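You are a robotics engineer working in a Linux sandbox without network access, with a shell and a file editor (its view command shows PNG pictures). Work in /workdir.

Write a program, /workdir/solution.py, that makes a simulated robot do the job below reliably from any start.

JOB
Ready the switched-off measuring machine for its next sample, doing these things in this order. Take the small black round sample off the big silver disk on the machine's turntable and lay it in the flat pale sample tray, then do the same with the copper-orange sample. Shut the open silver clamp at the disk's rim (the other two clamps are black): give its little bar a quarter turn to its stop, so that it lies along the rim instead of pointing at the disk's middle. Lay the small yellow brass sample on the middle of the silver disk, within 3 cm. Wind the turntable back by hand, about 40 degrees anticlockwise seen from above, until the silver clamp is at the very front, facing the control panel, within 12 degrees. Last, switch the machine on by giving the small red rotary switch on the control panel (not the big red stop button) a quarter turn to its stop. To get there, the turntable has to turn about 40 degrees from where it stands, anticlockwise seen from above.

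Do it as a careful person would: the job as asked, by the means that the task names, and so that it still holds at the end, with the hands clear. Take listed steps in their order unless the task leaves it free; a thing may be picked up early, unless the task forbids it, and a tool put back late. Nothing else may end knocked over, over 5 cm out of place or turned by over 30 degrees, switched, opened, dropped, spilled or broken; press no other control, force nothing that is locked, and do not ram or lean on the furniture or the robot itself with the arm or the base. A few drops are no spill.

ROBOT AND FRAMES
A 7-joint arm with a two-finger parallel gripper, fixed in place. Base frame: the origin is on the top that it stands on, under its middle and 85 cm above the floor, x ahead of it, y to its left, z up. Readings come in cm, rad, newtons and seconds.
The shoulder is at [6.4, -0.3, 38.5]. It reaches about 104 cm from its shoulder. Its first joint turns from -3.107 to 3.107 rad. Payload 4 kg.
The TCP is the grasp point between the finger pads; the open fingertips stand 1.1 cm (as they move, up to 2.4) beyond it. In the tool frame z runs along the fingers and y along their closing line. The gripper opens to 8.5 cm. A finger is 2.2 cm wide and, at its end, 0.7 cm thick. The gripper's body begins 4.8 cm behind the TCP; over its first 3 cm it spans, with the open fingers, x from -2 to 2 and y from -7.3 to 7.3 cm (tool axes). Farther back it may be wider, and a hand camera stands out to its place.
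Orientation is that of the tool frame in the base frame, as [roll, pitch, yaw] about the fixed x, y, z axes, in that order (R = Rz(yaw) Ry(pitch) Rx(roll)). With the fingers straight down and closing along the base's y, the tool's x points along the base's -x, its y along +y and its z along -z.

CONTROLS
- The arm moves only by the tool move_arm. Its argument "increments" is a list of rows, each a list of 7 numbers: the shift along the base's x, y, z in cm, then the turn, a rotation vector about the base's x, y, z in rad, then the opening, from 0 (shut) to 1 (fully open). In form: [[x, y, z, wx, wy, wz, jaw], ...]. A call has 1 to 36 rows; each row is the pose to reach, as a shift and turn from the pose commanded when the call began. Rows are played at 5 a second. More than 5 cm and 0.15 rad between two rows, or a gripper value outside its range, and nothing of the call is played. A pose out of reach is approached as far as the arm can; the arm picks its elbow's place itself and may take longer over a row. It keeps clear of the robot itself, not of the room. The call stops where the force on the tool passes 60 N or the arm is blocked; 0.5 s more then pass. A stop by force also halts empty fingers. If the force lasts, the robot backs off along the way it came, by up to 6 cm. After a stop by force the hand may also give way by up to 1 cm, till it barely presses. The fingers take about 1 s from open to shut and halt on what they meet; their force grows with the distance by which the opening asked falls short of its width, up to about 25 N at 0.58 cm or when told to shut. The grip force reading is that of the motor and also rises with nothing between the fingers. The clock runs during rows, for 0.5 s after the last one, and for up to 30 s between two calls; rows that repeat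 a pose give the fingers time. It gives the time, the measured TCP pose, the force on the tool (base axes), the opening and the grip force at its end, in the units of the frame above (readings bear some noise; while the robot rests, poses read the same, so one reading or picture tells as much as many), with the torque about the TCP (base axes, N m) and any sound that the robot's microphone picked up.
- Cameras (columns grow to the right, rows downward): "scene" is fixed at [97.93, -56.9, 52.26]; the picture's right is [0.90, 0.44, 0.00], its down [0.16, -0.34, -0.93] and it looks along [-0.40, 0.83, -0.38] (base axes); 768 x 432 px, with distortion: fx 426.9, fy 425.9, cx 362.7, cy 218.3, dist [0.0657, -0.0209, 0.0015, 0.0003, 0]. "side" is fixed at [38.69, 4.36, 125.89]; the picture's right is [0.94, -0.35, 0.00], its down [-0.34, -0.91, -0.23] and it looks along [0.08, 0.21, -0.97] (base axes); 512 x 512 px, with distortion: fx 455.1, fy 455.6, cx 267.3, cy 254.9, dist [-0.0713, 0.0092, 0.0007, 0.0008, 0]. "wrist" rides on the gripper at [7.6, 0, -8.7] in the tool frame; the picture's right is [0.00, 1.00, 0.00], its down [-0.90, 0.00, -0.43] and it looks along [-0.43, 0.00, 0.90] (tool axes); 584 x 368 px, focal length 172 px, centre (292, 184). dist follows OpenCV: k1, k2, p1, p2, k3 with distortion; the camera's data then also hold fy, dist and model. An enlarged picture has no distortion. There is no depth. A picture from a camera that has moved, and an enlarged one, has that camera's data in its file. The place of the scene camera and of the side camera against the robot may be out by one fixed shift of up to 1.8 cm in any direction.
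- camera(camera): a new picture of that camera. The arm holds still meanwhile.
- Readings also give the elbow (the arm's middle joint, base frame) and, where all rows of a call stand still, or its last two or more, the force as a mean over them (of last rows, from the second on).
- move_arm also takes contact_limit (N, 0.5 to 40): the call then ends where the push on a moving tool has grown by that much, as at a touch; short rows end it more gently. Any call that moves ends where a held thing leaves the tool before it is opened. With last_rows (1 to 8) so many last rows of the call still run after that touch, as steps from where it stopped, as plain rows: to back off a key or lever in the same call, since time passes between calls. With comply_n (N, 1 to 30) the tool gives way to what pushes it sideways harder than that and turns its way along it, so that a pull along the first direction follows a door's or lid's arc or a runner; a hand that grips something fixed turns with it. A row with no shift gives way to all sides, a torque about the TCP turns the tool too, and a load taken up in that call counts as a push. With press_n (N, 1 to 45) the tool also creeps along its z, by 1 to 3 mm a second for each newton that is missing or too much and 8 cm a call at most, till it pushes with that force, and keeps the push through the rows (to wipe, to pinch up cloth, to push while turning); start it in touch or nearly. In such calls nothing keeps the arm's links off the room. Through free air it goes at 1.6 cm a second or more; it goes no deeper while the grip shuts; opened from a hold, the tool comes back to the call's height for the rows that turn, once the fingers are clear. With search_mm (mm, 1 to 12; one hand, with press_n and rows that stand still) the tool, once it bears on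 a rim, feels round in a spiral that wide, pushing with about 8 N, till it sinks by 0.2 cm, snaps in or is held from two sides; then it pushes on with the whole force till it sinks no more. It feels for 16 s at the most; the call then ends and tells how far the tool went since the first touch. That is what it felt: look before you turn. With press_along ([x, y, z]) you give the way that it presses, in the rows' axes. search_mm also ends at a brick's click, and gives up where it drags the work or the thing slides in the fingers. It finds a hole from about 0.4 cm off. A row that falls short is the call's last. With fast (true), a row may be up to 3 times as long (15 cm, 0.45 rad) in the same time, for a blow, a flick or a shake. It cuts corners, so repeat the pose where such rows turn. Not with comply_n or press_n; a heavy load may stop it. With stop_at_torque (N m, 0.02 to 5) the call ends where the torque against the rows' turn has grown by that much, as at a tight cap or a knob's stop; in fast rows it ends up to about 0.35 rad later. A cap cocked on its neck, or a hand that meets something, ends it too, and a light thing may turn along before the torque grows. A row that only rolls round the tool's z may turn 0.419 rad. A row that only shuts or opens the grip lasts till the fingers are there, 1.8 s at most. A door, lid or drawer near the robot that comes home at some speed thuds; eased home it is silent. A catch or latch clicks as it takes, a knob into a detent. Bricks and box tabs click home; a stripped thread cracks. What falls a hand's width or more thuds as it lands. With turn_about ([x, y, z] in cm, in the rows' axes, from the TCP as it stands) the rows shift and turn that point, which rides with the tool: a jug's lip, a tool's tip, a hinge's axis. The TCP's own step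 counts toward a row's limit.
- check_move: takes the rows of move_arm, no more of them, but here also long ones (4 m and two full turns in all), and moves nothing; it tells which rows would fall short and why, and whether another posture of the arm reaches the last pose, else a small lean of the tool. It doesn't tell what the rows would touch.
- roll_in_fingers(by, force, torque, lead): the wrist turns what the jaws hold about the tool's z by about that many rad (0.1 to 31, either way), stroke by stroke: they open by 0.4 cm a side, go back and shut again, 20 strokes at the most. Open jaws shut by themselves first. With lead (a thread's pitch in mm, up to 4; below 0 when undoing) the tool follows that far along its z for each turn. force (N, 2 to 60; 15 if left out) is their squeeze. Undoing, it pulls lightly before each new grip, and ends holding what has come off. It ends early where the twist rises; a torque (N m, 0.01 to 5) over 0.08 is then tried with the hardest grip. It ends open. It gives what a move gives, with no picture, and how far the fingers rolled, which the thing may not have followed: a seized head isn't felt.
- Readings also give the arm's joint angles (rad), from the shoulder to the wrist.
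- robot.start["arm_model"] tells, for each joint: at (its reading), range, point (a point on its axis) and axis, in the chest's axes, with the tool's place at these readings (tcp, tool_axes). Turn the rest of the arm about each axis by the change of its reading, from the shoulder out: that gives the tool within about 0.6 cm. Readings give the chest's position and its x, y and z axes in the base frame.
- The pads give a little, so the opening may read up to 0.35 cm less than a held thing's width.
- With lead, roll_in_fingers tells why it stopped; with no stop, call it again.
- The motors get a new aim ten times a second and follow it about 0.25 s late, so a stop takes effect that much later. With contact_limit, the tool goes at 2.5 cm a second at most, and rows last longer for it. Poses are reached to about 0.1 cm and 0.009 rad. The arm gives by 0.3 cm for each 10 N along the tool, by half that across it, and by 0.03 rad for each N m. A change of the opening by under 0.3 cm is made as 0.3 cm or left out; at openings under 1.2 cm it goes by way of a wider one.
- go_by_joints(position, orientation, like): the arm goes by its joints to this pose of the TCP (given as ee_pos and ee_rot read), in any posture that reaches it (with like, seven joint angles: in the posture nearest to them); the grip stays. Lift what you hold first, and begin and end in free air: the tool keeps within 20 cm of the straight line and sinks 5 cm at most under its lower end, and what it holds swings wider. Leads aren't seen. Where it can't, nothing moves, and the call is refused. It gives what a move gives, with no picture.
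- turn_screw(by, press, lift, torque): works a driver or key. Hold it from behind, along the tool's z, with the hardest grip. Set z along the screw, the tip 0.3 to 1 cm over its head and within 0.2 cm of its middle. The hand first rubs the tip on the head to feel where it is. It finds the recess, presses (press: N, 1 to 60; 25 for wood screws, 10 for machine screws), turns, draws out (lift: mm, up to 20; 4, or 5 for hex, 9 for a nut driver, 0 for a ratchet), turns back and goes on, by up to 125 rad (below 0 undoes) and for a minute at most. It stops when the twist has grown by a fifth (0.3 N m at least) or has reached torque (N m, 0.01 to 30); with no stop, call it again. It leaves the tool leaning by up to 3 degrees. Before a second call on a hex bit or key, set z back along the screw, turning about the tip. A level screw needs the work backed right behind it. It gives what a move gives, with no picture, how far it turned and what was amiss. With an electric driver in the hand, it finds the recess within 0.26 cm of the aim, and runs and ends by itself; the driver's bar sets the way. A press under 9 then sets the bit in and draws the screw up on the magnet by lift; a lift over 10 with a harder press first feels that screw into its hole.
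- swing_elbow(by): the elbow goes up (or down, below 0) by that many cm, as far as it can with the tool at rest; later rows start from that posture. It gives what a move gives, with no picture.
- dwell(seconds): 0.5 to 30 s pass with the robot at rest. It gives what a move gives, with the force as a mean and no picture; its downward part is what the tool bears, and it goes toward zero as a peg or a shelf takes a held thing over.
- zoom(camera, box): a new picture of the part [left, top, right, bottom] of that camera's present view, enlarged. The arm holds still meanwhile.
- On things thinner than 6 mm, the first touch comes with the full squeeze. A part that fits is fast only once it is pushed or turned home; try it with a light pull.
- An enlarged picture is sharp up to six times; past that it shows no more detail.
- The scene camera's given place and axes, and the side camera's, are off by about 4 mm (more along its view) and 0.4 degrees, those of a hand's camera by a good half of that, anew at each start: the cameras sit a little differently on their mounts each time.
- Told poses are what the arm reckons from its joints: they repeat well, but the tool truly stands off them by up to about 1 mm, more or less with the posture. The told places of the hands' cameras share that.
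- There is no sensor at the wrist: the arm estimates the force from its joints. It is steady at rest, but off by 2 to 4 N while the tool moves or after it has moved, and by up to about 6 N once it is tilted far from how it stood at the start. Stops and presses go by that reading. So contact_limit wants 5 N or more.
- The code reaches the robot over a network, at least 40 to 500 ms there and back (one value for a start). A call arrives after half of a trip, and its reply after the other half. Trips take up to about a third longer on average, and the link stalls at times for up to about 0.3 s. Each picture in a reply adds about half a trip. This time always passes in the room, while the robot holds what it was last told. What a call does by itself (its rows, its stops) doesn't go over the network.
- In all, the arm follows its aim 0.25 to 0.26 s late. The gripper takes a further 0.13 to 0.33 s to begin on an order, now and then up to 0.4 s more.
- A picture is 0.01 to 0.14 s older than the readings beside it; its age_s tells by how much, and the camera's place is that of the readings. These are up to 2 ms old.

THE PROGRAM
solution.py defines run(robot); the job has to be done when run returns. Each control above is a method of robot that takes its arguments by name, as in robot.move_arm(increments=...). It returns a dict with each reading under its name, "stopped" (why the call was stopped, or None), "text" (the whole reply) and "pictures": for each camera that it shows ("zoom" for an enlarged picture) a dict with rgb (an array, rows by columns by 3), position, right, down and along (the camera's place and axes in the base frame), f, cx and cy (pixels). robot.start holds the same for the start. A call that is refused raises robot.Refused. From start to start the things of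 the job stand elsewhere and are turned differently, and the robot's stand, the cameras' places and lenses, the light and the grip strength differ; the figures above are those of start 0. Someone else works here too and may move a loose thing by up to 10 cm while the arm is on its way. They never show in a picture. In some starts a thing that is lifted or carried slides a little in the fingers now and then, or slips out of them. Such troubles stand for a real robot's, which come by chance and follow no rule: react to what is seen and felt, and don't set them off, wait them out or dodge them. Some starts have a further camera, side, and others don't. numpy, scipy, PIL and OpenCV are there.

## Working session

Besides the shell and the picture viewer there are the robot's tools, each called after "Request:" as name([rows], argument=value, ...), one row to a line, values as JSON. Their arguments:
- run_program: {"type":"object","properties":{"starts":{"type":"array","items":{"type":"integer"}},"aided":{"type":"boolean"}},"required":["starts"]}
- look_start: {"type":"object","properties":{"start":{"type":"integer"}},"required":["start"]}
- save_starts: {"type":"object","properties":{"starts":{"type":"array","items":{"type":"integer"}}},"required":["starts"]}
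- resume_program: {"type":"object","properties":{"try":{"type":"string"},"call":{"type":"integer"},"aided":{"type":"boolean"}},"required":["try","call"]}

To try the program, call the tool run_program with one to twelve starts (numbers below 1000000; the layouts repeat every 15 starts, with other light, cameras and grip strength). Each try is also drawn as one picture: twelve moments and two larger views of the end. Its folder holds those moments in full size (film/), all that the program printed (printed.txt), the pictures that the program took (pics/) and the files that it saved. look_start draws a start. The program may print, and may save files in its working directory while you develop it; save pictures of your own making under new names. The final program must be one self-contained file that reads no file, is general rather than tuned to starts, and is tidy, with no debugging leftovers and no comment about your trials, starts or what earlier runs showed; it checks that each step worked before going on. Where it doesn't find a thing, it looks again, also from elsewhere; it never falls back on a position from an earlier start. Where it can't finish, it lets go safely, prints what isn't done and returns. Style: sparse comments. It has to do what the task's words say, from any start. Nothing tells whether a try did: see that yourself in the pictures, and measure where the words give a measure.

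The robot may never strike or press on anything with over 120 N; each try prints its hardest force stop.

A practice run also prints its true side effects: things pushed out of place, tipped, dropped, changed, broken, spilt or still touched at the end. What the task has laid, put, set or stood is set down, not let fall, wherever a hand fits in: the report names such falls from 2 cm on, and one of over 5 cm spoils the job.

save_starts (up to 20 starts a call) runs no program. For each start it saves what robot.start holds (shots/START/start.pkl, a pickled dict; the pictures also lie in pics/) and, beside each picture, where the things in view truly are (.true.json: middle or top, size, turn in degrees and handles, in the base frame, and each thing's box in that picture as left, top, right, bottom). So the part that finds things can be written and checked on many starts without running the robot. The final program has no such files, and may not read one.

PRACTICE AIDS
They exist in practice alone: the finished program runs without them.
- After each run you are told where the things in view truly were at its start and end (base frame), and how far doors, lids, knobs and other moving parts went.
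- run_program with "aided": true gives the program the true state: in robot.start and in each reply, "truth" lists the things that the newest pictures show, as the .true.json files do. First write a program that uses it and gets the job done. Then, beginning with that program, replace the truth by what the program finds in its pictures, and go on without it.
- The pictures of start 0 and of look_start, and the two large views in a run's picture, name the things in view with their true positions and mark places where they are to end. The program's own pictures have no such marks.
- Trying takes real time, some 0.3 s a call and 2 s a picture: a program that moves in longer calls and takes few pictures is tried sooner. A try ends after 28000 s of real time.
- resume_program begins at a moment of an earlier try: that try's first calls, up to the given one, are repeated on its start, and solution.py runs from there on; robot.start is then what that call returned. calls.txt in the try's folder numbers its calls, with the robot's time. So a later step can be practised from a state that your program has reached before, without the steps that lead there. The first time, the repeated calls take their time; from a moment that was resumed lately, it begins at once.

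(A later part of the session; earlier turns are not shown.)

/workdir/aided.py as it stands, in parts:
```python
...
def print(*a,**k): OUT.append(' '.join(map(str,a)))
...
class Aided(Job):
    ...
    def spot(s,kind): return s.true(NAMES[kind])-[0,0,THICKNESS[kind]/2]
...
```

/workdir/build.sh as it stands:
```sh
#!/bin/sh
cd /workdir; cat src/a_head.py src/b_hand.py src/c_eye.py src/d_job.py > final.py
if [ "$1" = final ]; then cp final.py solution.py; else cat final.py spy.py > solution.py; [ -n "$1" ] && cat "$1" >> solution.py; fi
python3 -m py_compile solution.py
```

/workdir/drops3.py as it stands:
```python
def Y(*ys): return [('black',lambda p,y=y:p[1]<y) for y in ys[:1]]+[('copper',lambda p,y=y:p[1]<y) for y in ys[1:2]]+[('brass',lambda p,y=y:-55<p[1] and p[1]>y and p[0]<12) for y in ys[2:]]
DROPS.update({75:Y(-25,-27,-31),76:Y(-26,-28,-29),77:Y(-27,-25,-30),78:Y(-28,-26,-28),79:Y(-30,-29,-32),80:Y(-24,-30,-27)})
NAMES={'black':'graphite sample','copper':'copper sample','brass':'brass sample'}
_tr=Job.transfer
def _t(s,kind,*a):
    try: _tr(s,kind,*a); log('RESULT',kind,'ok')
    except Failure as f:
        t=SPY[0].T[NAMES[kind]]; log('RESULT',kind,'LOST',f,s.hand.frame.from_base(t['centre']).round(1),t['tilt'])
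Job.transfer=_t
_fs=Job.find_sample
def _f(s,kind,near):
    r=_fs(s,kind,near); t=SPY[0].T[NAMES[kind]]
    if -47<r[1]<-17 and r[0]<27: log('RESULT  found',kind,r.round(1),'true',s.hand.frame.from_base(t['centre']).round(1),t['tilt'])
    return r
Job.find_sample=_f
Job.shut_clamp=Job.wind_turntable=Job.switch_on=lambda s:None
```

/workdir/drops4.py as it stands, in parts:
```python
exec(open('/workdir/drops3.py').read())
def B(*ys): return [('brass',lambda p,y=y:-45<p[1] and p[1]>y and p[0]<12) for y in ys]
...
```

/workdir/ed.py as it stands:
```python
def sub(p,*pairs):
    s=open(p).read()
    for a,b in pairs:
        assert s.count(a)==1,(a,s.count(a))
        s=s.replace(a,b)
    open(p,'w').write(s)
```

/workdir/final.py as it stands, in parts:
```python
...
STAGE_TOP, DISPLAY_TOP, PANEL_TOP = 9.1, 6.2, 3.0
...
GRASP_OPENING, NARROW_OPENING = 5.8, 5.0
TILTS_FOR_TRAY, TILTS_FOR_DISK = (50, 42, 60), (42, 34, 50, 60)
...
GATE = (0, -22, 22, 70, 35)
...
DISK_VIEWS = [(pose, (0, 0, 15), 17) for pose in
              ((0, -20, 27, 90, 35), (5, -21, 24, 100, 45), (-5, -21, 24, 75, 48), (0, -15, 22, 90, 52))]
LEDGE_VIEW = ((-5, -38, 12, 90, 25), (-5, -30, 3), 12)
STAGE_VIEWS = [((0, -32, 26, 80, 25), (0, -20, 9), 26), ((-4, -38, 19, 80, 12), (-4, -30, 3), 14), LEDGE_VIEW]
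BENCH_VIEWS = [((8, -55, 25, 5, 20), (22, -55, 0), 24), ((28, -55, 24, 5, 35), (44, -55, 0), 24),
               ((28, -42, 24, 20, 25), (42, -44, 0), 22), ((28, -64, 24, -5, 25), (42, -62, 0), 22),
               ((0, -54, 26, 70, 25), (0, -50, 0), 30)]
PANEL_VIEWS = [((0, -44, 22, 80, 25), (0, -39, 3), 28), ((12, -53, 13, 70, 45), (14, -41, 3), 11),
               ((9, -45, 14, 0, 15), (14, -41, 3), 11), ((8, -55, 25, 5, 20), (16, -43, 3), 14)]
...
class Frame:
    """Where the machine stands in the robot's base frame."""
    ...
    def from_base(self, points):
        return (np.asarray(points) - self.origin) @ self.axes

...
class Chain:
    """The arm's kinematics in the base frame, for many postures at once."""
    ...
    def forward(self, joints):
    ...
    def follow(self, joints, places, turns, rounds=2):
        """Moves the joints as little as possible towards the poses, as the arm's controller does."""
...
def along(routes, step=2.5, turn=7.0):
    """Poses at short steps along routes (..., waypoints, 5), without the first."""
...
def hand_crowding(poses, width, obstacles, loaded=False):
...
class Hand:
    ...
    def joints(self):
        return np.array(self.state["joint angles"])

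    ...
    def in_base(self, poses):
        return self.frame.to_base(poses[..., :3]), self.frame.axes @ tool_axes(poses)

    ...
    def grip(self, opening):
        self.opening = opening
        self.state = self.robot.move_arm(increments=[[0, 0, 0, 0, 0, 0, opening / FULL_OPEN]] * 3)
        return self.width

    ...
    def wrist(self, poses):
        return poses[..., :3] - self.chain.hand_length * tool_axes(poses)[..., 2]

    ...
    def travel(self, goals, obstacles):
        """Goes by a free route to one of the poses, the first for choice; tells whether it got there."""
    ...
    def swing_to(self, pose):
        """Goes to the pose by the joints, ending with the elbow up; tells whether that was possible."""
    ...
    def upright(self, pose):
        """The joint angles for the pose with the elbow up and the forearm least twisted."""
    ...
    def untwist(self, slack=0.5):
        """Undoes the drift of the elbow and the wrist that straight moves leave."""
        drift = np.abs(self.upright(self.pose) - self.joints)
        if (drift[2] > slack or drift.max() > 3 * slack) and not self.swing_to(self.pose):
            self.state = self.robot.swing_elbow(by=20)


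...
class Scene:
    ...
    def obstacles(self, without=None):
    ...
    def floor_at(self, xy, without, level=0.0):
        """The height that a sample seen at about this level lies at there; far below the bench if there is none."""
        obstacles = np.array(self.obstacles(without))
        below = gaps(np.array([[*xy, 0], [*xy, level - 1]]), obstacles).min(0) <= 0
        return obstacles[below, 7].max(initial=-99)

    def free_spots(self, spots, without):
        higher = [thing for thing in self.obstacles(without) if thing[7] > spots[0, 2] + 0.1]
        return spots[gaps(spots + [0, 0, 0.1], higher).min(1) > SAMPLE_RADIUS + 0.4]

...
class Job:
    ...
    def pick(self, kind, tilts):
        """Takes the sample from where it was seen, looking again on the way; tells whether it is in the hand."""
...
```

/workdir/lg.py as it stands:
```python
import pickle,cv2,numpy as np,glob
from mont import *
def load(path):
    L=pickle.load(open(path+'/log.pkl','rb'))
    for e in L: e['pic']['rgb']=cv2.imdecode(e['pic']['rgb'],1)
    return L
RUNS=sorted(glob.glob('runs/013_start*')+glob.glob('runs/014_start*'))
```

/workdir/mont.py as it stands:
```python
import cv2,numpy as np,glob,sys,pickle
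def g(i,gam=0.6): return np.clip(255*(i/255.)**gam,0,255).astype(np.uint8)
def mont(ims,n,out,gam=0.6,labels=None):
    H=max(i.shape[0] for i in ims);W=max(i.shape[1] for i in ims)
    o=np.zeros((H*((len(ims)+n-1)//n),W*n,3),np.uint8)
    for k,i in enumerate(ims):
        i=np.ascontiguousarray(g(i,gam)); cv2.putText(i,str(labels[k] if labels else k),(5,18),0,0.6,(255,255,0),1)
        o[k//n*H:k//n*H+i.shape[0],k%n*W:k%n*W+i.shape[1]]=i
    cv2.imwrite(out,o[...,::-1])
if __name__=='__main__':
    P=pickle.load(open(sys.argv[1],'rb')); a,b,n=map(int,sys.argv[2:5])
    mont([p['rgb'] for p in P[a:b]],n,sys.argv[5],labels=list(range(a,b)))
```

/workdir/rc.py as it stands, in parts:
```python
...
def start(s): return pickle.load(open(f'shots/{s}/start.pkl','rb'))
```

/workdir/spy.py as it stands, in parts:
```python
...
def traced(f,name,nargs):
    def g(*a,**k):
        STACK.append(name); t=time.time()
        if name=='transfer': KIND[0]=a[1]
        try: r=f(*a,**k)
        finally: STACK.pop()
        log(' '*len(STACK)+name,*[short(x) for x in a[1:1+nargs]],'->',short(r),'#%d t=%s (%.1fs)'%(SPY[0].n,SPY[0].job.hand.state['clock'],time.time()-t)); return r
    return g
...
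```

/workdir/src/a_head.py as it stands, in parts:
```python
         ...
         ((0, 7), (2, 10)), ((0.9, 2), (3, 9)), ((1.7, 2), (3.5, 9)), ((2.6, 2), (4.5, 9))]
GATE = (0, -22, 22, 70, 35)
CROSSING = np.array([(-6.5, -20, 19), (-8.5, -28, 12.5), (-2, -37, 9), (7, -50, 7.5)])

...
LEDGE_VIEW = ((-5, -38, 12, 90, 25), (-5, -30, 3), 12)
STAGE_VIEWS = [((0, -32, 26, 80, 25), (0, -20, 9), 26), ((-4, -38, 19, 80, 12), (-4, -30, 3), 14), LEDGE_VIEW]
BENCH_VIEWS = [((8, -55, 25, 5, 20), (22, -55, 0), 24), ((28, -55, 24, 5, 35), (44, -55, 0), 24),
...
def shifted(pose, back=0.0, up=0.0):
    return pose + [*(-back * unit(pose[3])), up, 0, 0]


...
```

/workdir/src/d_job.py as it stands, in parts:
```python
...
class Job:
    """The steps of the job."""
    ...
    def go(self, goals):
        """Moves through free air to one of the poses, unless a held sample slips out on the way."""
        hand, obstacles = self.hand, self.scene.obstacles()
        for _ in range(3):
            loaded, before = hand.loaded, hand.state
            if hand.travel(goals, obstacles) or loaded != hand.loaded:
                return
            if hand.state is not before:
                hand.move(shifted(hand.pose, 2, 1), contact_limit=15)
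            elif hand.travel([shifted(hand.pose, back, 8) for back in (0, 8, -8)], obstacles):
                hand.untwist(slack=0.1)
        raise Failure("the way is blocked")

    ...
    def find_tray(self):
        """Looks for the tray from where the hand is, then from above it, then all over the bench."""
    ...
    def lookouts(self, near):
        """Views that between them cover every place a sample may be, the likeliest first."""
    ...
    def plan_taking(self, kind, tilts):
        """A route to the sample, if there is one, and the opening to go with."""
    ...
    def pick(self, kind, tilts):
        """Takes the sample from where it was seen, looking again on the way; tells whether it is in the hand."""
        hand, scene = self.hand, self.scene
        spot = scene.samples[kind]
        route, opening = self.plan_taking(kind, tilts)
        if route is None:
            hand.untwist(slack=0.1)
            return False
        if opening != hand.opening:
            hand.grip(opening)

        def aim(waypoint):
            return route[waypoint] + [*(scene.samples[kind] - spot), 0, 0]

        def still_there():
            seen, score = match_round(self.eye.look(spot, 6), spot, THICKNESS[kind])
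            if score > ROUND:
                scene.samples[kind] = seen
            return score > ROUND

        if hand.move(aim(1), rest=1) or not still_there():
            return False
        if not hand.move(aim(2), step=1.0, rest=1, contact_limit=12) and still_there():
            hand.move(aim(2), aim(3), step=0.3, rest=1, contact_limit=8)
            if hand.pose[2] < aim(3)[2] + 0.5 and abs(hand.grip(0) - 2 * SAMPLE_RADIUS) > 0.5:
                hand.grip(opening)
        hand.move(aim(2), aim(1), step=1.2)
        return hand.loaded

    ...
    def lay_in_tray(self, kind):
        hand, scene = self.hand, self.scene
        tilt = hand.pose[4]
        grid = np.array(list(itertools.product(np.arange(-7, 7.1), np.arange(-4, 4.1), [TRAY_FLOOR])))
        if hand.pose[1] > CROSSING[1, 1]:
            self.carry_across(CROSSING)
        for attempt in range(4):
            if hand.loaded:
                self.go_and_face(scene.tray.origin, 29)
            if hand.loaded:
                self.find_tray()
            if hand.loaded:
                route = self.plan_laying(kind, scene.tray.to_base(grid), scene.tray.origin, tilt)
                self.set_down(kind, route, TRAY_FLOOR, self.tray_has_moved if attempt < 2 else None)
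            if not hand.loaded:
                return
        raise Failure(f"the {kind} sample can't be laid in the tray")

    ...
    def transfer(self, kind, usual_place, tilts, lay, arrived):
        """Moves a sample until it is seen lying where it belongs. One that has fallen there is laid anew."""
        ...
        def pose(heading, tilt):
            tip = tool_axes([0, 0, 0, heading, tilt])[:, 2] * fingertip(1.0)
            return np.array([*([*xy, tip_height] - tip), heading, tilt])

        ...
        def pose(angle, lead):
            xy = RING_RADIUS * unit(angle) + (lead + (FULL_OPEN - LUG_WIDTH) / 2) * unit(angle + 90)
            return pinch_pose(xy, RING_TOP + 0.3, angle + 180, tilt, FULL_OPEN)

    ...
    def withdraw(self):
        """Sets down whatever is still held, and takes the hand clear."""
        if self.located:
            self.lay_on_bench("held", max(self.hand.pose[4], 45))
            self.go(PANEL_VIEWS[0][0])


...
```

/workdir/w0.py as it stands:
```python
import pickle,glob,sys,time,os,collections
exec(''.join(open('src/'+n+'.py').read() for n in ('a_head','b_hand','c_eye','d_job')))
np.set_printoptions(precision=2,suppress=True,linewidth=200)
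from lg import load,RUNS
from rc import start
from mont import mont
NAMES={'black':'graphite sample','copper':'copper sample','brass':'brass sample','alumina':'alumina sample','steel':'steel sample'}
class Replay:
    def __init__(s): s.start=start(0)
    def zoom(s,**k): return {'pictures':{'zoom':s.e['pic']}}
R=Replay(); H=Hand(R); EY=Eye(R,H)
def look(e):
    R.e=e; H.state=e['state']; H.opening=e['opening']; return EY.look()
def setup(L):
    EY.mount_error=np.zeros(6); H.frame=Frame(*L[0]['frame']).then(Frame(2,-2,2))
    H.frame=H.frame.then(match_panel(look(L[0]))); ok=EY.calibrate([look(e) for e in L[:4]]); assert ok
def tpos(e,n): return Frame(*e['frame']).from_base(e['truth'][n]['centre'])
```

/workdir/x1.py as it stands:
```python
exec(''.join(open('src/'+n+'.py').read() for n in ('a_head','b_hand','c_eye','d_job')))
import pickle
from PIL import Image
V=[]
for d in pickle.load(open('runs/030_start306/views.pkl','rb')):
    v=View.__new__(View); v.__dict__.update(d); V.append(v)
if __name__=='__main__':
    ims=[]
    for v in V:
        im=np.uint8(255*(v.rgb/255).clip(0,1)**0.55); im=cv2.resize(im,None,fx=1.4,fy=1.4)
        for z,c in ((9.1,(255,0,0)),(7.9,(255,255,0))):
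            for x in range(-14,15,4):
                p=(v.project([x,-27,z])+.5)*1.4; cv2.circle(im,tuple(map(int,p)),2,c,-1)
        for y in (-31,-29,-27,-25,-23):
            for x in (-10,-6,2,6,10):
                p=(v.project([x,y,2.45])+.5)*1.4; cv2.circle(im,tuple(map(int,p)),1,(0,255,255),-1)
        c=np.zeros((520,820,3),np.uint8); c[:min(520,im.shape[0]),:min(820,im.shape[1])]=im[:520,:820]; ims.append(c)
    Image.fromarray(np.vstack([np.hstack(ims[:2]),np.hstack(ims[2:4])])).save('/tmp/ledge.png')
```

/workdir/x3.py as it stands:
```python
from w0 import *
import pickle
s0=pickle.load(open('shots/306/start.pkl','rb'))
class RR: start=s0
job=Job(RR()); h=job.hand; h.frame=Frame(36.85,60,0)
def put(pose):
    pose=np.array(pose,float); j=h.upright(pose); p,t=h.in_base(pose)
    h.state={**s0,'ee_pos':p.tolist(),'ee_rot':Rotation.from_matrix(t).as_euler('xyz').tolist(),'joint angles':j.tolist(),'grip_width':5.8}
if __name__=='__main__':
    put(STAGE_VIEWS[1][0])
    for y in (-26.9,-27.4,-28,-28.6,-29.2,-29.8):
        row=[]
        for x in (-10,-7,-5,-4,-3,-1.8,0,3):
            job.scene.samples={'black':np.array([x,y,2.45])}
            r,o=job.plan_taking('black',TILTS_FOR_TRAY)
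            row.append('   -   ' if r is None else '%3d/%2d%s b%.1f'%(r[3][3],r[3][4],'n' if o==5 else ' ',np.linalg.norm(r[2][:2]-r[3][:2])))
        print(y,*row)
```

```bash
cd /workdir; python3 - <<'E'
from ed import sub
sub('src/d_job.py',
("""        route, opening = self.plan_taking(kind, tilts)
        if route is None:
            hand.untwist(slack=0.1)
            return False
""","""        route, opening = self.plan_taking(kind, tilts)
        if route is None:
            self.go(GATE if spot[2] >= STAGE_TOP else LEDGE_VIEW[0] if spot[0] < 10 else BENCH_VIEWS[1][0])
            hand.untwist(slack=0.1)
            route, opening = self.plan_taking(kind, tilts)
        if route is None:
            return False
"""))
sub('drops3.py',("def _f(s,kind,near):\n    r=_fs(s,kind,near)","def _f(s,kind,near,*a):\n    r=_fs(s,kind,near,*a)"))
E
cat > mkcase.py <<'E'
import sys,pickle
from lg import load
L=load(sys.argv[1]); e=L[-1]; pickle.dump((e['frame'],e['err']),open('case%s.pkl'%sys.argv[2],'wb')); print(e['frame'],e['err'])
E
python3 mkcase.py runs/037_start82 82; python3 mkcase.py runs/037_start85 85; ls shots/82 shots/85
cat > resume2.py <<'E'
Job.clear_gap=traced(Job.clear_gap,'RESULT clear_gap',1)
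def _run(spy):
    n=int(os.getcwd().split('start')[-1].split('_')[0]); frame,err=pickle.load(open('/workdir/case%d.pkl'%n,'rb')); kind='black'
    s0=pickle.load(open('/workdir/shots/%d/start.pkl'%n,'rb')); now=spy.start; spy.start=s0
    job=Job(spy); h=job.hand
    h.state={**s0,**now}; h.frame=Frame(*frame); job.eye.mount_error=np.array(err); job.located=True
    h.grip(GRASP_OPENING); job.find_tray()
    job.transfer(kind,(-2.7,-36,0),TILTS_FOR_TRAY,job.lay_in_tray,job.lies_in_tray)
    job.withdraw()
E
./build.sh resume2.py
```

```text
(np.float64(36.899113149447246), np.float64(60.145646726841306), np.float64(0.09592758187776476)) [ 0.16569357  0.10900676  0.38228954  0.06471653 -0.15157262 -0.07295259]
(np.float64(36.971399186796184), np.float64(60.11350243790982), np.float64(-0.1349811998806098)) [-0.07806796 -0.20694825 -0.52649395 -0.00581798 -0.14622873 -0.0256102 ]ls: cannot access 'shots/82': No such file or directory
ls: cannot access 'shots/85': No such file or directory
```

Request:
save_starts(starts=[82,85])

```text
shots/82: start.pkl, pics/000_scene.true.json, pics/000_wrist.true.json, pics/000_side.true.json
shots/85: start.pkl, pics/000_scene.true.json, pics/000_wrist.true.json, pics/000_side.true.json
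```

```bash
cd /workdir; sed -n 30,42p runs/037_start82/calls.txt; grep -n "try\b" -r runs/037_start82/printed.txt | head; ls runs/037_start82
```

```text
30 58.0 s move_arm
31 60.1 s move_arm
32 62.6 s move_arm
33 65.8 s move_arm
34 66.9 s move_arm
35 69.0 s move_arm
36 71.0 s move_arm
37 75.3 s move_arm
38 78.5 s go_by_joints
39 78.7 s zoom
40 81.9 s move_arm
41 86.4 s go_by_joints
42 86.5 s zoom
4:    try: r=f(*a,**k)
10:    try: r=f(*a,**k)
calls.txt
film
film.png
log.pkl
log.txt
pics
printed.txt
solution.py
```

Request:
resume_program(try="037_start82", call=35, aided=true)

```text
start 82: the program ran to its end; ended at 104 s after 13 calls; force stops 0; side effects: sample graphite was dropped, not set down; graphite sample was let fall 7 cm into its place; picture: runs/039_start82/film.png
truly, at the start (base frame, cm): graphite sample middle [36.8, 60.0, 15.5], turned 0.0 degrees; sample tray middle [64.6, 0.0, 0.5], turned 105.0 degrees; copper sample middle [34.7, 69.9, 15.3], turned 114.0 degrees; front disk clamp middle [25.9, 48.1, 15.2], turned to 90.0 degrees (shut 0.0, open 90.0); brass sample middle [81.1, 0.8, 0.6], turned -119.0 degrees; middle of the circular disk top [36.8, 60.0, 14.8], turned -40.0 degrees; turntable middle [36.8, 60.0, 11.2], turned to -40.0 degrees (shut 0.0, open 360.0); mains switch middle [14.5, 25.7, 4.0], turned to 0.0 degrees (shut 0.0, open 90.0); arm head middle [17.0, 65.3, 44.2], slid to 0.0 (shut 0.0, open 7.2); black sensor lead middle [45.0, 58.0, 38.5]; black trigger lead middle [20.5, 63.0, 59.9]; black filter lead middle [45.6, 59.2, 39.1]; grey probe lead middle [19.9, 64.1, 63.9]; grey shutter lead middle [19.8, 65.4, 63.2]; second belt pulley middle [14.4, 49.8, 11.3], turned to 358.1 degrees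 (shut 0.0, open 360.0); circular disk middle [36.8, 60.0, 14.6], turned -40.0 degrees
truly, at the end (base frame, cm): graphite sample middle [27.3, 32.6, 3.1], turned -12.0 degrees; sample tray middle [64.6, 0.0, 0.5], turned 105.0 degrees; copper sample middle [34.7, 69.9, 15.3], turned 114.0 degrees; front disk clamp middle [25.9, 48.1, 15.2], turned to 90.0 degrees (shut 0.0, open 90.0); brass sample middle [81.1, 0.8, 0.6], turned -119.0 degrees; middle of the circular disk top [36.8, 60.0, 14.8], turned -40.0 degrees; turntable middle [36.8, 60.0, 11.2], turned to -40.0 degrees (shut 0.0, open 360.0); mains switch middle [14.5, 25.7, 4.0], turned to 0.0 degrees (shut 0.0, open 90.0); jog down key middle [33.6, 15.4, 3.5], slid to -0.0 (shut 0.0, open 0.2); jog right key middle [37.2, 17.2, 3.5], slid to -0.0 (shut 0.0, open 0.2); jog up key middle [33.6, 19.3, 3.5], slid to -0.0 (shut 0.0, open 0.2); jog left key middle [30.0, 17.2, 3.5], slid to -0.0 (shut 0.0, open 0.2); home key middle [43.5, 16.8, 3.5], slid to -0.0 (shut 0.0, open 0.2); zero key middle [48.5, 16.8, 3.5], slid to -0.0 (shut 0.0, open 0.2); speed dial middle [23.8, 18.7, 4.0], turned to 60.0 degrees (shut 0.0, open 120.0); measure key middle [53.5, 16.8, 3.5], slid to -0.0 (shut 0.0, open 0.2)
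truly, parts that move: front disk clamp turns from 0 (shut) to 90 (open) degrees: 90 at the start, 90 to 90 on the way, 90 at the end; turntable turns from 0 (shut) to 360 (open) degrees: -40 at the start, -40 to -40 on the way, -40 at the end; mains switch turns from 0 (shut) to 90 (open) degrees: 0 at the start, 0 to 0 on the way, 0 at the end; arm head slides from 0 (shut) to 72 (open) mm: 0 at the start, 0 to 0 on the way, 0 at the end; second belt pulley turns from 0 (shut) to 360 (open) degrees: 358.1 at the start, 358.1 to 358.1 on the way, 358.1 at the end; jog right key slides from 0 (shut) to 2 (open) mm: -0 at the start, -0 to -0 on the way, -0 at the end; jog down key slides from 0 (shut) to 2 (open) mm: -0 at the start, -0 to -0 on the way, -0 at the end; jog up key slides from 0 (shut) to 2 (open) mm: -0 at the start, -0 to -0 on the way, -0 at the end
 try: r=f(*a,**k)
           ~^^^^^^^^
  File "solution.py", line 1088, in transfer
    if left and self.pick(kind, tilts):
                ~~~~~~~~~^^^^^^^^^^^^^
  File "solution.py", line 1259, in g
    try: r=f(*a,**k)
           ~^^^^^^^^
  File "solution.py", line 970, in pick
    self.go(GATE if spot[2] >= STAGE_TOP else LEDGE_VIEW[0] if spot[0] < 10 else BENCH_VIEWS[1][0])
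    ~~~~~~~^^^^^^^^^^^^^^^^^^^^^^^^^^^^^^^^^^^^^^^^^^^^^^^^^^^^^^^^^^^^^^^^^^^^^^^^^^^^^^^^^^^^^^^^
  File "solution.py", line 803, in go
    raise Failure("the way is blocked")
<run_path>.Failure: the way is blocked
```

```bash
cd /workdir; cat runs/039_start82/log.txt | cut -c1-200 | head -30; cat runs/039_start82/calls.txt | tail -15
```

```text
 match_tray -> [ 27.83 -60.01 105.15] #4 t=80.1 (0.7s)
find_tray -> None #4 t=80.1 (4.3s)
  sightings -> () #7 t=85.0 (0.5s)
  sightings -> ((1.54,black,[ -9.61 -27.54   2.45])) #10 t=94.5 (0.6s)
 find_sample black [ -2.7 -36.    0. ] -> [ -9.61 -27.54   2.45] #10 t=94.5 (6.6s)
  plan_pinch -> None #10 t=94.5 (0.3s)
  plan_pinch -> None #10 t=94.5 (0.9s)
  plan_pinch -> None #10 t=94.5 (0.6s)
  plan_pinch -> None #10 t=94.5 (0.6s)
  plan_pinch -> None #10 t=94.5 (0.5s)
Traceback (most recent call last):
  File "solution.py", line 1277, in run
    try: _run(spy)
         ~~~~^^^^^
  File "solution.py", line 1288, in _run
    job.transfer(kind,(-2.7,-36,0),TILTS_FOR_TRAY,job.lay_in_tray,job.lies_in_tray)
    ~~~~~~~~~~~~^^^^^^^^^^^^^^^^^^^^^^^^^^^^^^^^^^^^^^^^^^^^^^^^^^^^^^^^^^^^^^^^^^^
  File "solution.py", line 1259, in g
    try: r=f(*a,**k)
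           ~^^^^^^^^
  File "solution.py", line 1088, in transfer
    if left and self.pick(kind, tilts):
                ~~~~~~~~~^^^^^^^^^^^^^
  File "solution.py", line 1259, in g
    try: r=f(*a,**k)
           ~^^^^^^^^
  File "solution.py", line 970, in pick
    self.go(GATE if spot[2] >= STAGE_TOP else LEDGE_VIEW[0] if spot[0] < 10 else BENCH_VIEWS[1][0])
    ~~~~~~~^^^^^^^^^^^^^^^^^^^^^^^^^^^^^^^^^^^^^^^^^^^^^^^^^^^^^^^^^^^^^^^^^^^^^^^^^^^^^^^^^^^^^^^^
  File "solution.py", line 803, in go
34 66.9 s move_arm
35 69.0 s move_arm
36 71.0 s move_arm
37 77.3 s move_arm
38 80.1 s go_by_joints
39 80.3 s zoom
40 82.4 s move_arm
41 85.0 s move_arm
42 85.2 s zoom
43 89.5 s move_arm
44 94.5 s go_by_joints
45 94.7 s zoom
46 100.1 s move_arm
47 102.0 s move_arm
48 103.7 s move_arm
```

```bash
cd /workdir; cat > x13.py <<'E'
from x3 import *
L=load('runs/039_start82'); e=L[-1]
h.frame=Frame(*e['frame']); h.state={**s0,**e['state']}
print(h.pose,h.joints,h.chain.limits,h.upright(h.pose))
sh=h.frame.from_base(h.chain.points[1]); print('shoulder',sh,'span',np.linalg.norm(h.wrist(h.pose)-sh))
ob=job.scene.obstacles()
g=np.array(LEDGE_VIEW[0],float); print('goal span',np.linalg.norm(h.wrist(g)-sh))
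r=np.array([[h.pose,g]])
j=h.joints[None]
for p in along(r,4,9):
    j,pts,err=h.chain.follow(j,*h.in_base(p),rounds=3); print(p[0],j[0],'%.3f'%err[0],'%.1f'%np.linalg.norm(h.wrist(p[0])-sh),hand_crowding(p,5.8,ob))
for v in BENCH_VIEWS+STAGE_VIEWS+DISK_VIEWS+PANEL_VIEWS: print(v[0],'%.1f'%np.linalg.norm(h.wrist(np.array(v[0],float))-sh))
E
python3 x13.py
```

```text
[ -0.52 -47.65  12.77 100.51  30.42] [-0.15  0.72 -0.09  2.24 -0.96  0.56  2.75] [[-3.05 -2.2  -3.05  0.03 -3.05 -2.04 -3.05]
 [ 3.05  2.2   3.05  2.53  3.05  2.04  3.05]] [-0.12  0.71 -0.04  2.24 -0.99  0.58  2.79]
shoulder [-30.66 -60.5   38.49] span 33.11249590965359
goal span 27.380866071993967
[ -2.01 -44.44  12.51  97.    28.62] [-0.12  0.71 -0.2   2.32 -1.16  0.41  2.79] 0.000 30.5 [0.]
[ -3.51 -41.22  12.26  93.5   26.81] [-0.1   0.72 -0.37  2.38 -1.48  0.22  2.93] 0.000 28.5 [0.]
[ -5. -38.  12.  90.  25.] [ 0.16  0.69 -0.22  2.42 -1.92  0.29  3.05] 0.094 27.4 [0.]
(8, -55, 25, 5, 20) 32.5
(28, -55, 24, 5, 35) 42.6
(28, -42, 24, 20, 25) 50.3
(28, -64, 24, -5, 25) 47.7
(0, -54, 26, 70, 25) 31.0
(0, -32, 26, 80, 25) 35.9
(-4, -38, 19, 80, 12) 32.1
(-5, -38, 12, 90, 25) 27.4
(0, -20, 27, 90, 35) 40.6
(5, -21, 24, 100, 45) 44.0
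(-5, -21, 24, 75, 48) 26.9
(0, -15, 22, 90, 52) 37.3
(0, -44, 22, 80, 25) 30.9
(12, -53, 13, 70, 45) 37.7
(9, -45, 14, 0, 15) 35.7
(8, -55, 25, 5, 20) 32.5
```

```bash
cd /workdir; cat fake.py; grep -l "fake" *.py; nproc; cat x9.py | head -60
```

```text
"""Kinematic stand-in for testing the planning offline."""
import sys,pickle,copy,json,glob,os
src=open('src/a_head.py').read()+open('src/b_hand.py').read()+open('src/d_job.py').read()+open('aided.py').read()
exec(src)
class Fake:
    class Refused(Exception): pass
    def __init__(s,n,rand=None):
        s.start=pickle.load(open(f'shots/{n}/start.pkl','rb')); s.T={}
        for f in glob.glob(f'shots/{n}/pics/*.true.json'):
            for t in json.load(open(f))['things']: s.T[t['name']]=t
        c=s.T['turntable']['centre']; s.fr=Frame(c[0],c[1],round(s.T['middle of the circular disk']['yaw']+40))
        s.T.setdefault('mains switch',dict(name='mains switch',centre=s.fr.to_base([*SWITCH,4]),now=0))
        s.T.setdefault('front disk clamp',dict(name='front disk clamp',centre=s.fr.to_base([-10.9,-11.9,15]),now=90))
        t=s.T['sample tray']; tf=Frame(*t['centre'][:2],t['yaw'])
        for nm,p in (('alumina sample',(-3.1,-3.1,.9)),('steel sample',(-6.2,3,.8))): s.T.setdefault(nm,dict(name=nm,centre=tf.to_base(p)))
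        s.start['truth']=copy.deepcopy(list(s.T.values())); s.ch=Chain(s.start); s.q=np.array(s.start['joint angles'])[None]; s.w=8.52; s.held=None; s.t=0; s.minroom=9
    def out(s,pic=False):
        tcp,tool,_,_=s.ch.forward(s.q)
        o={'ee_pos':tcp[0].tolist(),'ee_rot':Rotation.from_matrix(tool[0]).as_euler('xyz').tolist(),'joint angles':s.q[0].tolist(),'grip_width':s.w,'stopped':None,'text':'','clock':round(s.t,1),'truth':copy.deepcopy(list(s.T.values()))}
        if pic: o['pictures']={'zoom':{'rgb':np.zeros((2,2,3),np.uint8)}}
        return o
    def move_arm(s,increments,**k):
        tcp,tool,_,_=s.ch.forward(s.q); s.t+=.7+.2*len(increments)
        for r in increments:
            s.q,_,e=s.ch.follow(s.q,tcp+r[:3],Rotation.from_rotvec(r[3:6]).as_matrix()@tool,rounds=4); s.minroom=min(s.minroom,s.ch.room(s.q)[0])
            if e[0]>.01: print('   SHORT',e,s.q)
        tcp,tool,_,_=s.ch.forward(s.q); tip=tcp[0]+tool[0]@[-1.1,0,2.24]; w=r[6]*8.52
        if w>0: s.held=None
        elif not s.held:
            for nm in NAMES.values():
                if np.linalg.norm(s.T[nm]['centre']-tip)<1.5: s.held=nm; s.off=s.T[nm]['centre']-tip
            for nm,v in (('mains switch',90),('front disk clamp',0)):
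                if np.linalg.norm(s.T[nm]['centre']-tip)<2: s.T[nm]['now']=v; w=1
        if s.held:
            w=3.9; p=tip+s.off
            if k.get('contact_limit')==6: p[2]+=.5; s.T[s.held]['centre']=p.round(1); s.held,s.keep=None,1
            elif len(increments)==3 or 1: s.pos=p
        m=s.fr.from_base(tip)
        if w>8 and m[2]<13.6 and 17<np.linalg.norm(m[:2])<22: s.T['front disk clamp']['centre']=s.fr.to_base([*(16.15*unit(bearing(m)-9)),15])
        s.w=w; return s.out()
    def go_by_joints(s,position,orientation,like):
        q=np.array(like)[None]; q,_,e=s.ch.follow(q,np.array([position]),Rotation.from_euler('xyz',orientation).as_matrix()[None],rounds=20)
        print('   untwist',s.q[0],'->',q[0]); s.q=q; return s.out()
    def zoom(s,**k): return s.out(True)
    camera=zoom
if __name__=='__main__':
    os.makedirs('tmp',exist_ok=True)
    for n in map(int,sys.argv[1:]):
        builtins.print('=====',n); f=Fake(n); os.chdir('tmp'); run(f); os.chdir('..'); builtins.print('room',f.minroom)
t12.py
2
from x1 import *
np.set_printoptions(precision=2,suppress=True)
fr,err=pickle.load(open('case306.pkl','rb')); old,new=Frame(36.85,60,0),Frame(*fr)
W=[v.moved(new.from_base(old.to_base(v.place)),new.axes.T@old.axes@v.axes).corrected(err) for v in V]
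off={0:(0,0),1:(820,0),2:(0,520),3:(820,520)}
C={0:[(450,108),(480,145),(510,178),(545,200),(580,208),(620,202),(680,172),(740,135),(810,103)],1:[(1240,76),(1280,107),(1330,145),(1380,174),(1415,180),(1470,167),(1540,120),(1600,75)],
2:[(195,598),(212,625),(240,665),(262,685),(292,693),(340,675),(400,630),(470,600),(540,592),(620,597),(700,592),(770,565),(810,530)],3:[(1280,728),(1298,750),(1325,780),(1355,797),(1385,802),(1440,797),(1500,783),(1570,770),(1635,763)]}
C={i:(np.array(c)-off[i])/1.4-.5 for i,c in C.items()}
for x in (-0.5,0,0.5,1,2,3,4,5,6,7,8,10):
    def f(p):
        r=[]
        for i,c in C.items():
            u,v=W[i].project([x,*p]); r.append(v-np.interp(u,c[:,0],c[:,1]) if c[0,0]-5<u<c[-1,0]+5 else 0)
        return r
    s=least_squares(f,[-28,6]); print(x,s.x,np.array(s.fun).round(1))
def tri(*obs):
    A=np.zeros((3,3)); b=np.zeros(3)
    for i,x,y in obs:
        p=(np.array([x,y])-off[i])/1.4-.5; r=W[i].rays(p)[0]; r/=np.linalg.norm(r)
        M=np.eye(3)-np.outer(r,r); A+=M; b+=M@W[i].place
    return np.linalg.solve(A,b)
print('top edge',tri((0,410,38),(3,1227,701)),'bottom edge',tri((0,410,143),(1,1232,106),(3,1227,750)),'display',tri((0,410,308),(1,1232,240),(3,1227,912)))
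print(match_round(W[3],np.array([-1.75,-28,2.45]),1.4))
```

```bash
cd /workdir; cat > kfake.py <<'E'
from w0 import *
s0=pickle.load(open('shots/306/start.pkl','rb'))
class K:
    class Refused(Exception): pass
    def __init__(s): s.start=s0; s.ch=Chain(s0); s.q=np.array(s0['joint angles'])[None]; s.w=5.8; s.short=0; s.calls=0
    def out(s):
        tcp,tool,_,_=s.ch.forward(s.q); s.calls+=1
        return {'ee_pos':tcp[0].tolist(),'ee_rot':Rotation.from_matrix(tool[0]).as_euler('xyz').tolist(),'joint angles':s.q[0].tolist(),'grip_width':s.w,'stopped':None,'text':''}
    def move_arm(s,increments,**k):
        tcp,tool,_,_=s.ch.forward(s.q)
        for r in increments:
            s.q,_,e=s.ch.follow(s.q,tcp+r[:3],Rotation.from_rotvec(r[3:6]).as_matrix()@tool,rounds=4)
            s.short+=e[0]>.01
        s.w=r[6]*8.52 or 3.9
        return s.out()
    def go_by_joints(s,position,orientation,like):
        s.q=s.ch.follow(np.array(like)[None],np.array([position]),Rotation.from_euler('xyz',orientation).as_matrix()[None],rounds=20)[0]; return s.out()
    def swing_elbow(s,by): return s.out()
def make(frame=(36.85,60,0),pose=None):
    k=K(); job=Job(k); job.hand.frame=Frame(*frame); job.located=True; job.hand.opening=5.8
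    job.scene.tray=Frame(28,-60,105)
    job.hand.swing_to(PANEL_VIEWS[0][0] if pose is None else pose); return job
E
cat > x14.py <<'E'
from kfake import *
job=make(); h=job.hand
for v in BENCH_VIEWS+STAGE_VIEWS+DISK_VIEWS+PANEL_VIEWS[:1]+[(GATE,),((-9.56,-27.82,5.07,90.56,34),),((-9.52,-31.32,14.07,90.56,34),)]: print(v[0],h.upright(np.array(v[0],float)))
for e in load('runs/037_start82')[12:26]: print(e['tag'],Frame(*e['frame']).from_base(e['state']['ee_pos']),np.array(e['state']['joint angles']))
E
python3 x14.py
```

```text
(8, -55, 25, 5, 20) [ 0.14  0.24  0.    2.27  0.06  0.29 -0.11]
(28, -55, 24, 5, 35) [ 0.08  0.55 -0.01  1.93 -0.    0.04  0.01]
(28, -42, 24, 20, 25) [ 0.28  0.63 -0.    1.65 -0.06  0.42  0.12]
(28, -64, 24, -5, 25) [-0.06  0.58  0.    1.75  0.02  0.38 -0.04]
(0, -54, 26, 70, 25) [-0.24  0.21 -0.    2.31 -0.71  0.7   2.03]
(0, -32, 26, 80, 25) [ 0.48  0.31 -0.01  2.16 -0.74  0.52  1.54]
(-4, -38, 19, 80, 12) [ 0.53  0.39 -0.02  2.29 -0.44  0.36  1.26]
(-5, -38, 12, 90, 25) [-0.1   0.78 -0.58  2.42  0.16 -0.11  1.1 ]
(0, -20, 27, 90, 35) [ 0.61  0.44 -0.02  2.01 -1.05  0.56  1.82]
(5, -21, 24, 100, 45) [ 0.4   0.66 -0.02  1.89 -1.2   0.81  2.3 ]
(-5, -21, 24, 75, 48) [ 0.69  0.49 -0.01  2.45  0.74 -0.68 -0.17]
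(0, -15, 22, 90, 52) [ 0.37  0.73 -0.3   2.11  1.23 -0.58 -0.3 ]
(0, -44, 22, 80, 25) [ 0.1   0.35 -0.01  2.32 -0.92  0.53  2.11]
(0, -22, 22, 70, 35) [ 0.34  0.54 -0.49  2.21  0.42 -0.11  0.09]
(-9.56, -27.82, 5.07, 90.56, 34) [ 0.55  1.02 -0.07  2.43  0.65 -0.77  0.43]
(-9.52, -31.32, 14.07, 90.56, 34) [ 0.37  0.7  -0.15  2.52  0.91 -0.55  0.21]
find_sample [ -4.41 -39.85  16.96] [ 0.64  0.47 -0.01  2.2  -0.    0.46  0.5 ]
find_sample [ -0.61 -48.07  12.86] [-0.16  0.71 -0.09  2.24 -0.95  0.56  2.75]
find_sample [  8.06 -55.    25.07] [ 0.15  0.24  0.    2.26  0.08  0.29 -0.13]
find_sample [ 27.98 -54.99  23.9 ] [ 0.08  0.56 -0.01  1.93  0.07  0.05 -0.07]
find_sample [ 27.96 -41.97  24.05] [ 0.2   0.64 -0.13  1.64  0.1   0.43 -0.01]
find_sample [ 28.03 -64.09  24.02] [-0.07  0.58 -0.01  1.74  0.03  0.38 -0.04]
find_sample [ -0.12 -53.94  26.03] [-0.24  0.21 -0.02  2.31 -0.7   0.69  2.01]
find_sample [  0.08 -31.96  25.96] [ 0.32  0.32 -0.21  2.15 -0.62  0.47  1.42]
find_sample [ -4.   -38.03  19.06] [ 0.52  0.39 -0.02  2.28 -0.44  0.37  1.26]
find_sample [ -5.03 -38.03  12.01] [-0.15  0.81 -0.68  2.42 -0.48 -0.12  1.74]
find_sample [  0.03 -19.89  26.95] [ 0.64  0.45  0.01  1.99 -1.03  0.57  1.8 ]
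find_sample [  4.94 -21.    23.99] [ 0.24  0.68 -0.25  1.88 -1.1   0.7   2.23]
find_sample [ -5.04 -21.1   24.03] [ 0.64  0.5  -0.07  2.45  0.71 -0.66 -0.14]
find_sample [  0.08 -14.95  21.97] [ 0.46  0.71 -0.18  2.1   1.26 -0.65 -0.36]
```

```bash
cd /workdir; python3 - <<'E'
from ed import sub
sub('src/d_job.py',
("""            self.go(GATE if spot[2] >= STAGE_TOP else LEDGE_VIEW[0] if spot[0] < 10 else BENCH_VIEWS[1][0])
""","""            self.go(GATE if spot[2] > STAGE_TOP else HUB)
"""),
("""        for _ in range(3):
            loaded, before = hand.loaded, hand.state
""","""        for attempt in range(4):
            loaded, before = hand.loaded, hand.state
"""),
("""            elif hand.travel([shifted(hand.pose, back, 8) for back in (0, 8, -8)], obstacles):
""","""            elif hand.travel(HUB if attempt % 2 else [shifted(hand.pose, back, 8) for back in (0, 8, -8)], obstacles):
"""))
sub('src/a_head.py',
("GATE = (0, -22, 22, 70, 35)\n","GATE, HUB = (0, -22, 22, 70, 35), (-4, -38, 19, 80, 12)  # poses with easy ways on, to the disk and elsewhere\n"),
("((-4, -38, 19, 80, 12), (-4, -30, 3), 14)","(HUB, (-4, -30, 3), 14)"))
E
cat > x15.py <<'E'
from kfake import *
frame={'a':(36.85,60,0),'b':(41.9,60,0)}[sys.argv[1]]
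states={}
for near,tilt in [((-6.5,-12,15),50),((-6.5,-19,0),50),((-8.5,-27,0),50),((-5,-32,0),50),((-2.7,-36,0),50),((3,-43,0),42),((7,-49,0),50),((15,-55,0),40)]:
    job=make(frame); h=job.hand; job.eye.look=lambda *a:None
    job.go(GATE); h.untwist()
    C=CROSSING; z=np.interp(-near[1],-C[:,1],C[:,2]) if near[1]<-15 else 22
    try:
        job.go([[near[0],near[1]-1,z,hd,tilt] for hd in (90,75,105,60,30)])
    except Failure: print('no start',near); continue
    n=0
    try:
        for v,m,half in job.lookouts(np.array(near,float)):
            n+=1; key=tuple(h.pose.round(0))+tuple((h.joints/.6).round(0)); states.setdefault(key,(h.joints,np.array(m),half))
        job.go(LEDGE_VIEW[0])
    except Failure as f: print('FAIL lookouts',near,n,h.pose,h.joints)
    print(near,n,'short',job.hand.robot.short,flush=True)
pickle.dump(list(states.values()),open('tmp/states_%s.pkl'%sys.argv[1],'wb')); print(len(states))
E
(OMP_NUM_THREADS=1 python3 x15.py a > tmp/a.txt 2>&1 &  OMP_NUM_THREADS=1 python3 x15.py b > tmp/b.txt 2>&1; wait); cat tmp/a.txt tmp/b.txt
```

```text
(-6.5, -12, 15) 12 short 0
(-6.5, -19, 0) 12 short 0
(-8.5, -27, 0) 12 short 0
(-5, -32, 0) 14 short 0
(-2.7, -36, 0) 14 short 0
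(3, -43, 0) 14 short 0
(7, -49, 0) 14 short 0
(15, -55, 0) 14 short 0
35
(-6.5, -12, 15) 12 short 0
(-6.5, -19, 0) 12 short 0
(-8.5, -27, 0) 12 short 0
(-5, -32, 0) 14 short 0
(-2.7, -36, 0) 14 short 0
(3, -43, 0) 14 short 0
(7, -49, 0) 14 short 0
(15, -55, 0) 14 short 0
33
```

```bash
cd /workdir; cat > x16.py <<'E'
import kfake,w0
from kfake import *
frame={'a':(36.85,60,0),'b':(41.9,60,0)}[sys.argv[1]]
S=pickle.load(open('tmp/states_%s.pkl'%sys.argv[1],'rb'))
w0.match_round=lambda v,s,t:(s,1)
rng=np.random.default_rng(int(sys.argv[2]))
t0=time.time()
while time.time()-t0<540:
    y=rng.uniform(-56,-19); x=np.interp(-y,-CROSSING[:,1],CROSSING[:,0])+rng.normal(0,4)
    job=make(frame); h=job.hand; sc=job.scene; job.eye.look=lambda *a:None; job.find_tray=lambda:None; job.tray_has_moved=lambda:False
    z=sc.floor_at(np.array([x,y]),'black',STAGE_TOP if y>-30 and not -30.5<y<-27 else 0)
    spot=np.array([x,y,z])
    if z<0 or not len(sc.free_spots(spot[None]+[0,0,0.2],'black')) and not (-29.9<y<-27): continue
    c=[s for s in S if np.linalg.norm((s[1]-spot)[:2])<s[2]]
    q=c[rng.integers(len(c))][0]; h.robot.q=q[None].copy(); h.state=h.robot.out(); p0=h.pose
    kind=('black','brass')[rng.integers(2)]
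    sc.samples[kind]=spot; res='ok'
    try:
        if not job.pick(kind,TILTS_FOR_TRAY if kind=='black' else TILTS_FOR_DISK): res='NO PICK'
        else:
            tilt=h.pose[3:]; del sc.samples[kind]; (job.lay_in_tray if kind=='black' else job.lay_on_disk)(kind); res+=' %s -> %s'%(tilt.round(),h.pose[3:].round())
    except Failure as f: res='FAIL %s at %s'%(f,h.pose)
    print(kind,spot.round(1),p0.round(),res,'short' if h.robot.short else '',flush=True)
E
(OMP_NUM_THREADS=1 python3 x16.py a 1 > tmp/a.txt 2>&1 &  OMP_NUM_THREADS=1 python3 x16.py b 2 > tmp/b.txt 2>&1; wait); wc -l tmp/a.txt tmp/b.txt; grep -h -v " ok " tmp/a.txt | sort -k4 | cut -c1-150; echo;  grep -h -v " ok " tmp/b.txt | cut -c1-150; grep short tmp/a.txt tmp/b.txt | head
```

```text
  451 tmp/a.txt
  481 tmp/b.txt
  932 total
brass [  2.  -28.4   2.4] [ -5. -38.  12.  90.  25.] NO PICK 
black [ -3.5 -27.6   2.4] [  0. -54.  26.  70.  25.] NO PICK 
black [ -2.7 -28.2   2.4] [ -1. -48.  13. 100.  30.] NO PICK 
black [  0.5 -28.4   2.4] [ -5. -38.  12.  90.  25.] NO PICK 
black [ -1.2 -28.8   2.4] [  0. -54.  26.  70.  25.] NO PICK 
brass [  1.4 -29.5   2.4] [ -1. -43.  13. 107.  30.] NO PICK 

black [ -0.9 -27.5   2.4] [ -1. -48.  13.  96.  30.] NO PICK 
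brass [ -1.  -28.7   2.4] [  2. -55.  13.  84.  30.] NO PICK 
black [ -0.9 -27.7   2.4] [ -0. -54.  26.  70.  25.] NO PICK 
black [ -3.  -28.2   2.4] [ -8. -38.  16.  67.  10.] NO PICK 
black [ -0.7 -27.8   2.4] [ -5. -38.  12.  90.  25.] NO PICK 
brass [ -3.5 -27.5   2.4] [ -8. -38.  16.  67.  10.] NO PICK 
brass [  0.6 -27.7   2.4] [ -2. -48.  16.  49.  10.] NO PICK 
tmp/a.txt:black [-10.8 -19.2   9.1] [ -1. -43.  13. 107.  30.] ok [65. 22.] -> [ 0. 22.] short
```

```bash
cd /workdir; ./build.sh final; awk 'length>120{print FILENAME": "FNR": "length}' solution.py; python3 -m pyflakes solution.py 2>&1 | head; python3 - <<'E'
import ast,re
s=open('/workdir/solution.py').read(); t=ast.parse(s)
names=set()
for n in ast.walk(t):
    if isinstance(n,(ast.FunctionDef,ast.ClassDef)): names.add(n.name)
for n in t.body:
    if isinstance(n,ast.Assign):
        for x in ast.walk(n.targets[0]):
            if isinstance(x,ast.Name): names.add(x.id)
print([n for n in names if len(re.findall(r'\b'+n+r'\b',s))<2])
print(re.findall(r'open\(|pickle|truth',s))
E
md5sum solution.py; diff solution_v27.py solution.py | grep -c '^[<>]'
```

```text
python3.13: No module named pyflakes
['run']
[]
88af5beed5b6145e1b61ad5d46cec5b5  solution.py
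106
```

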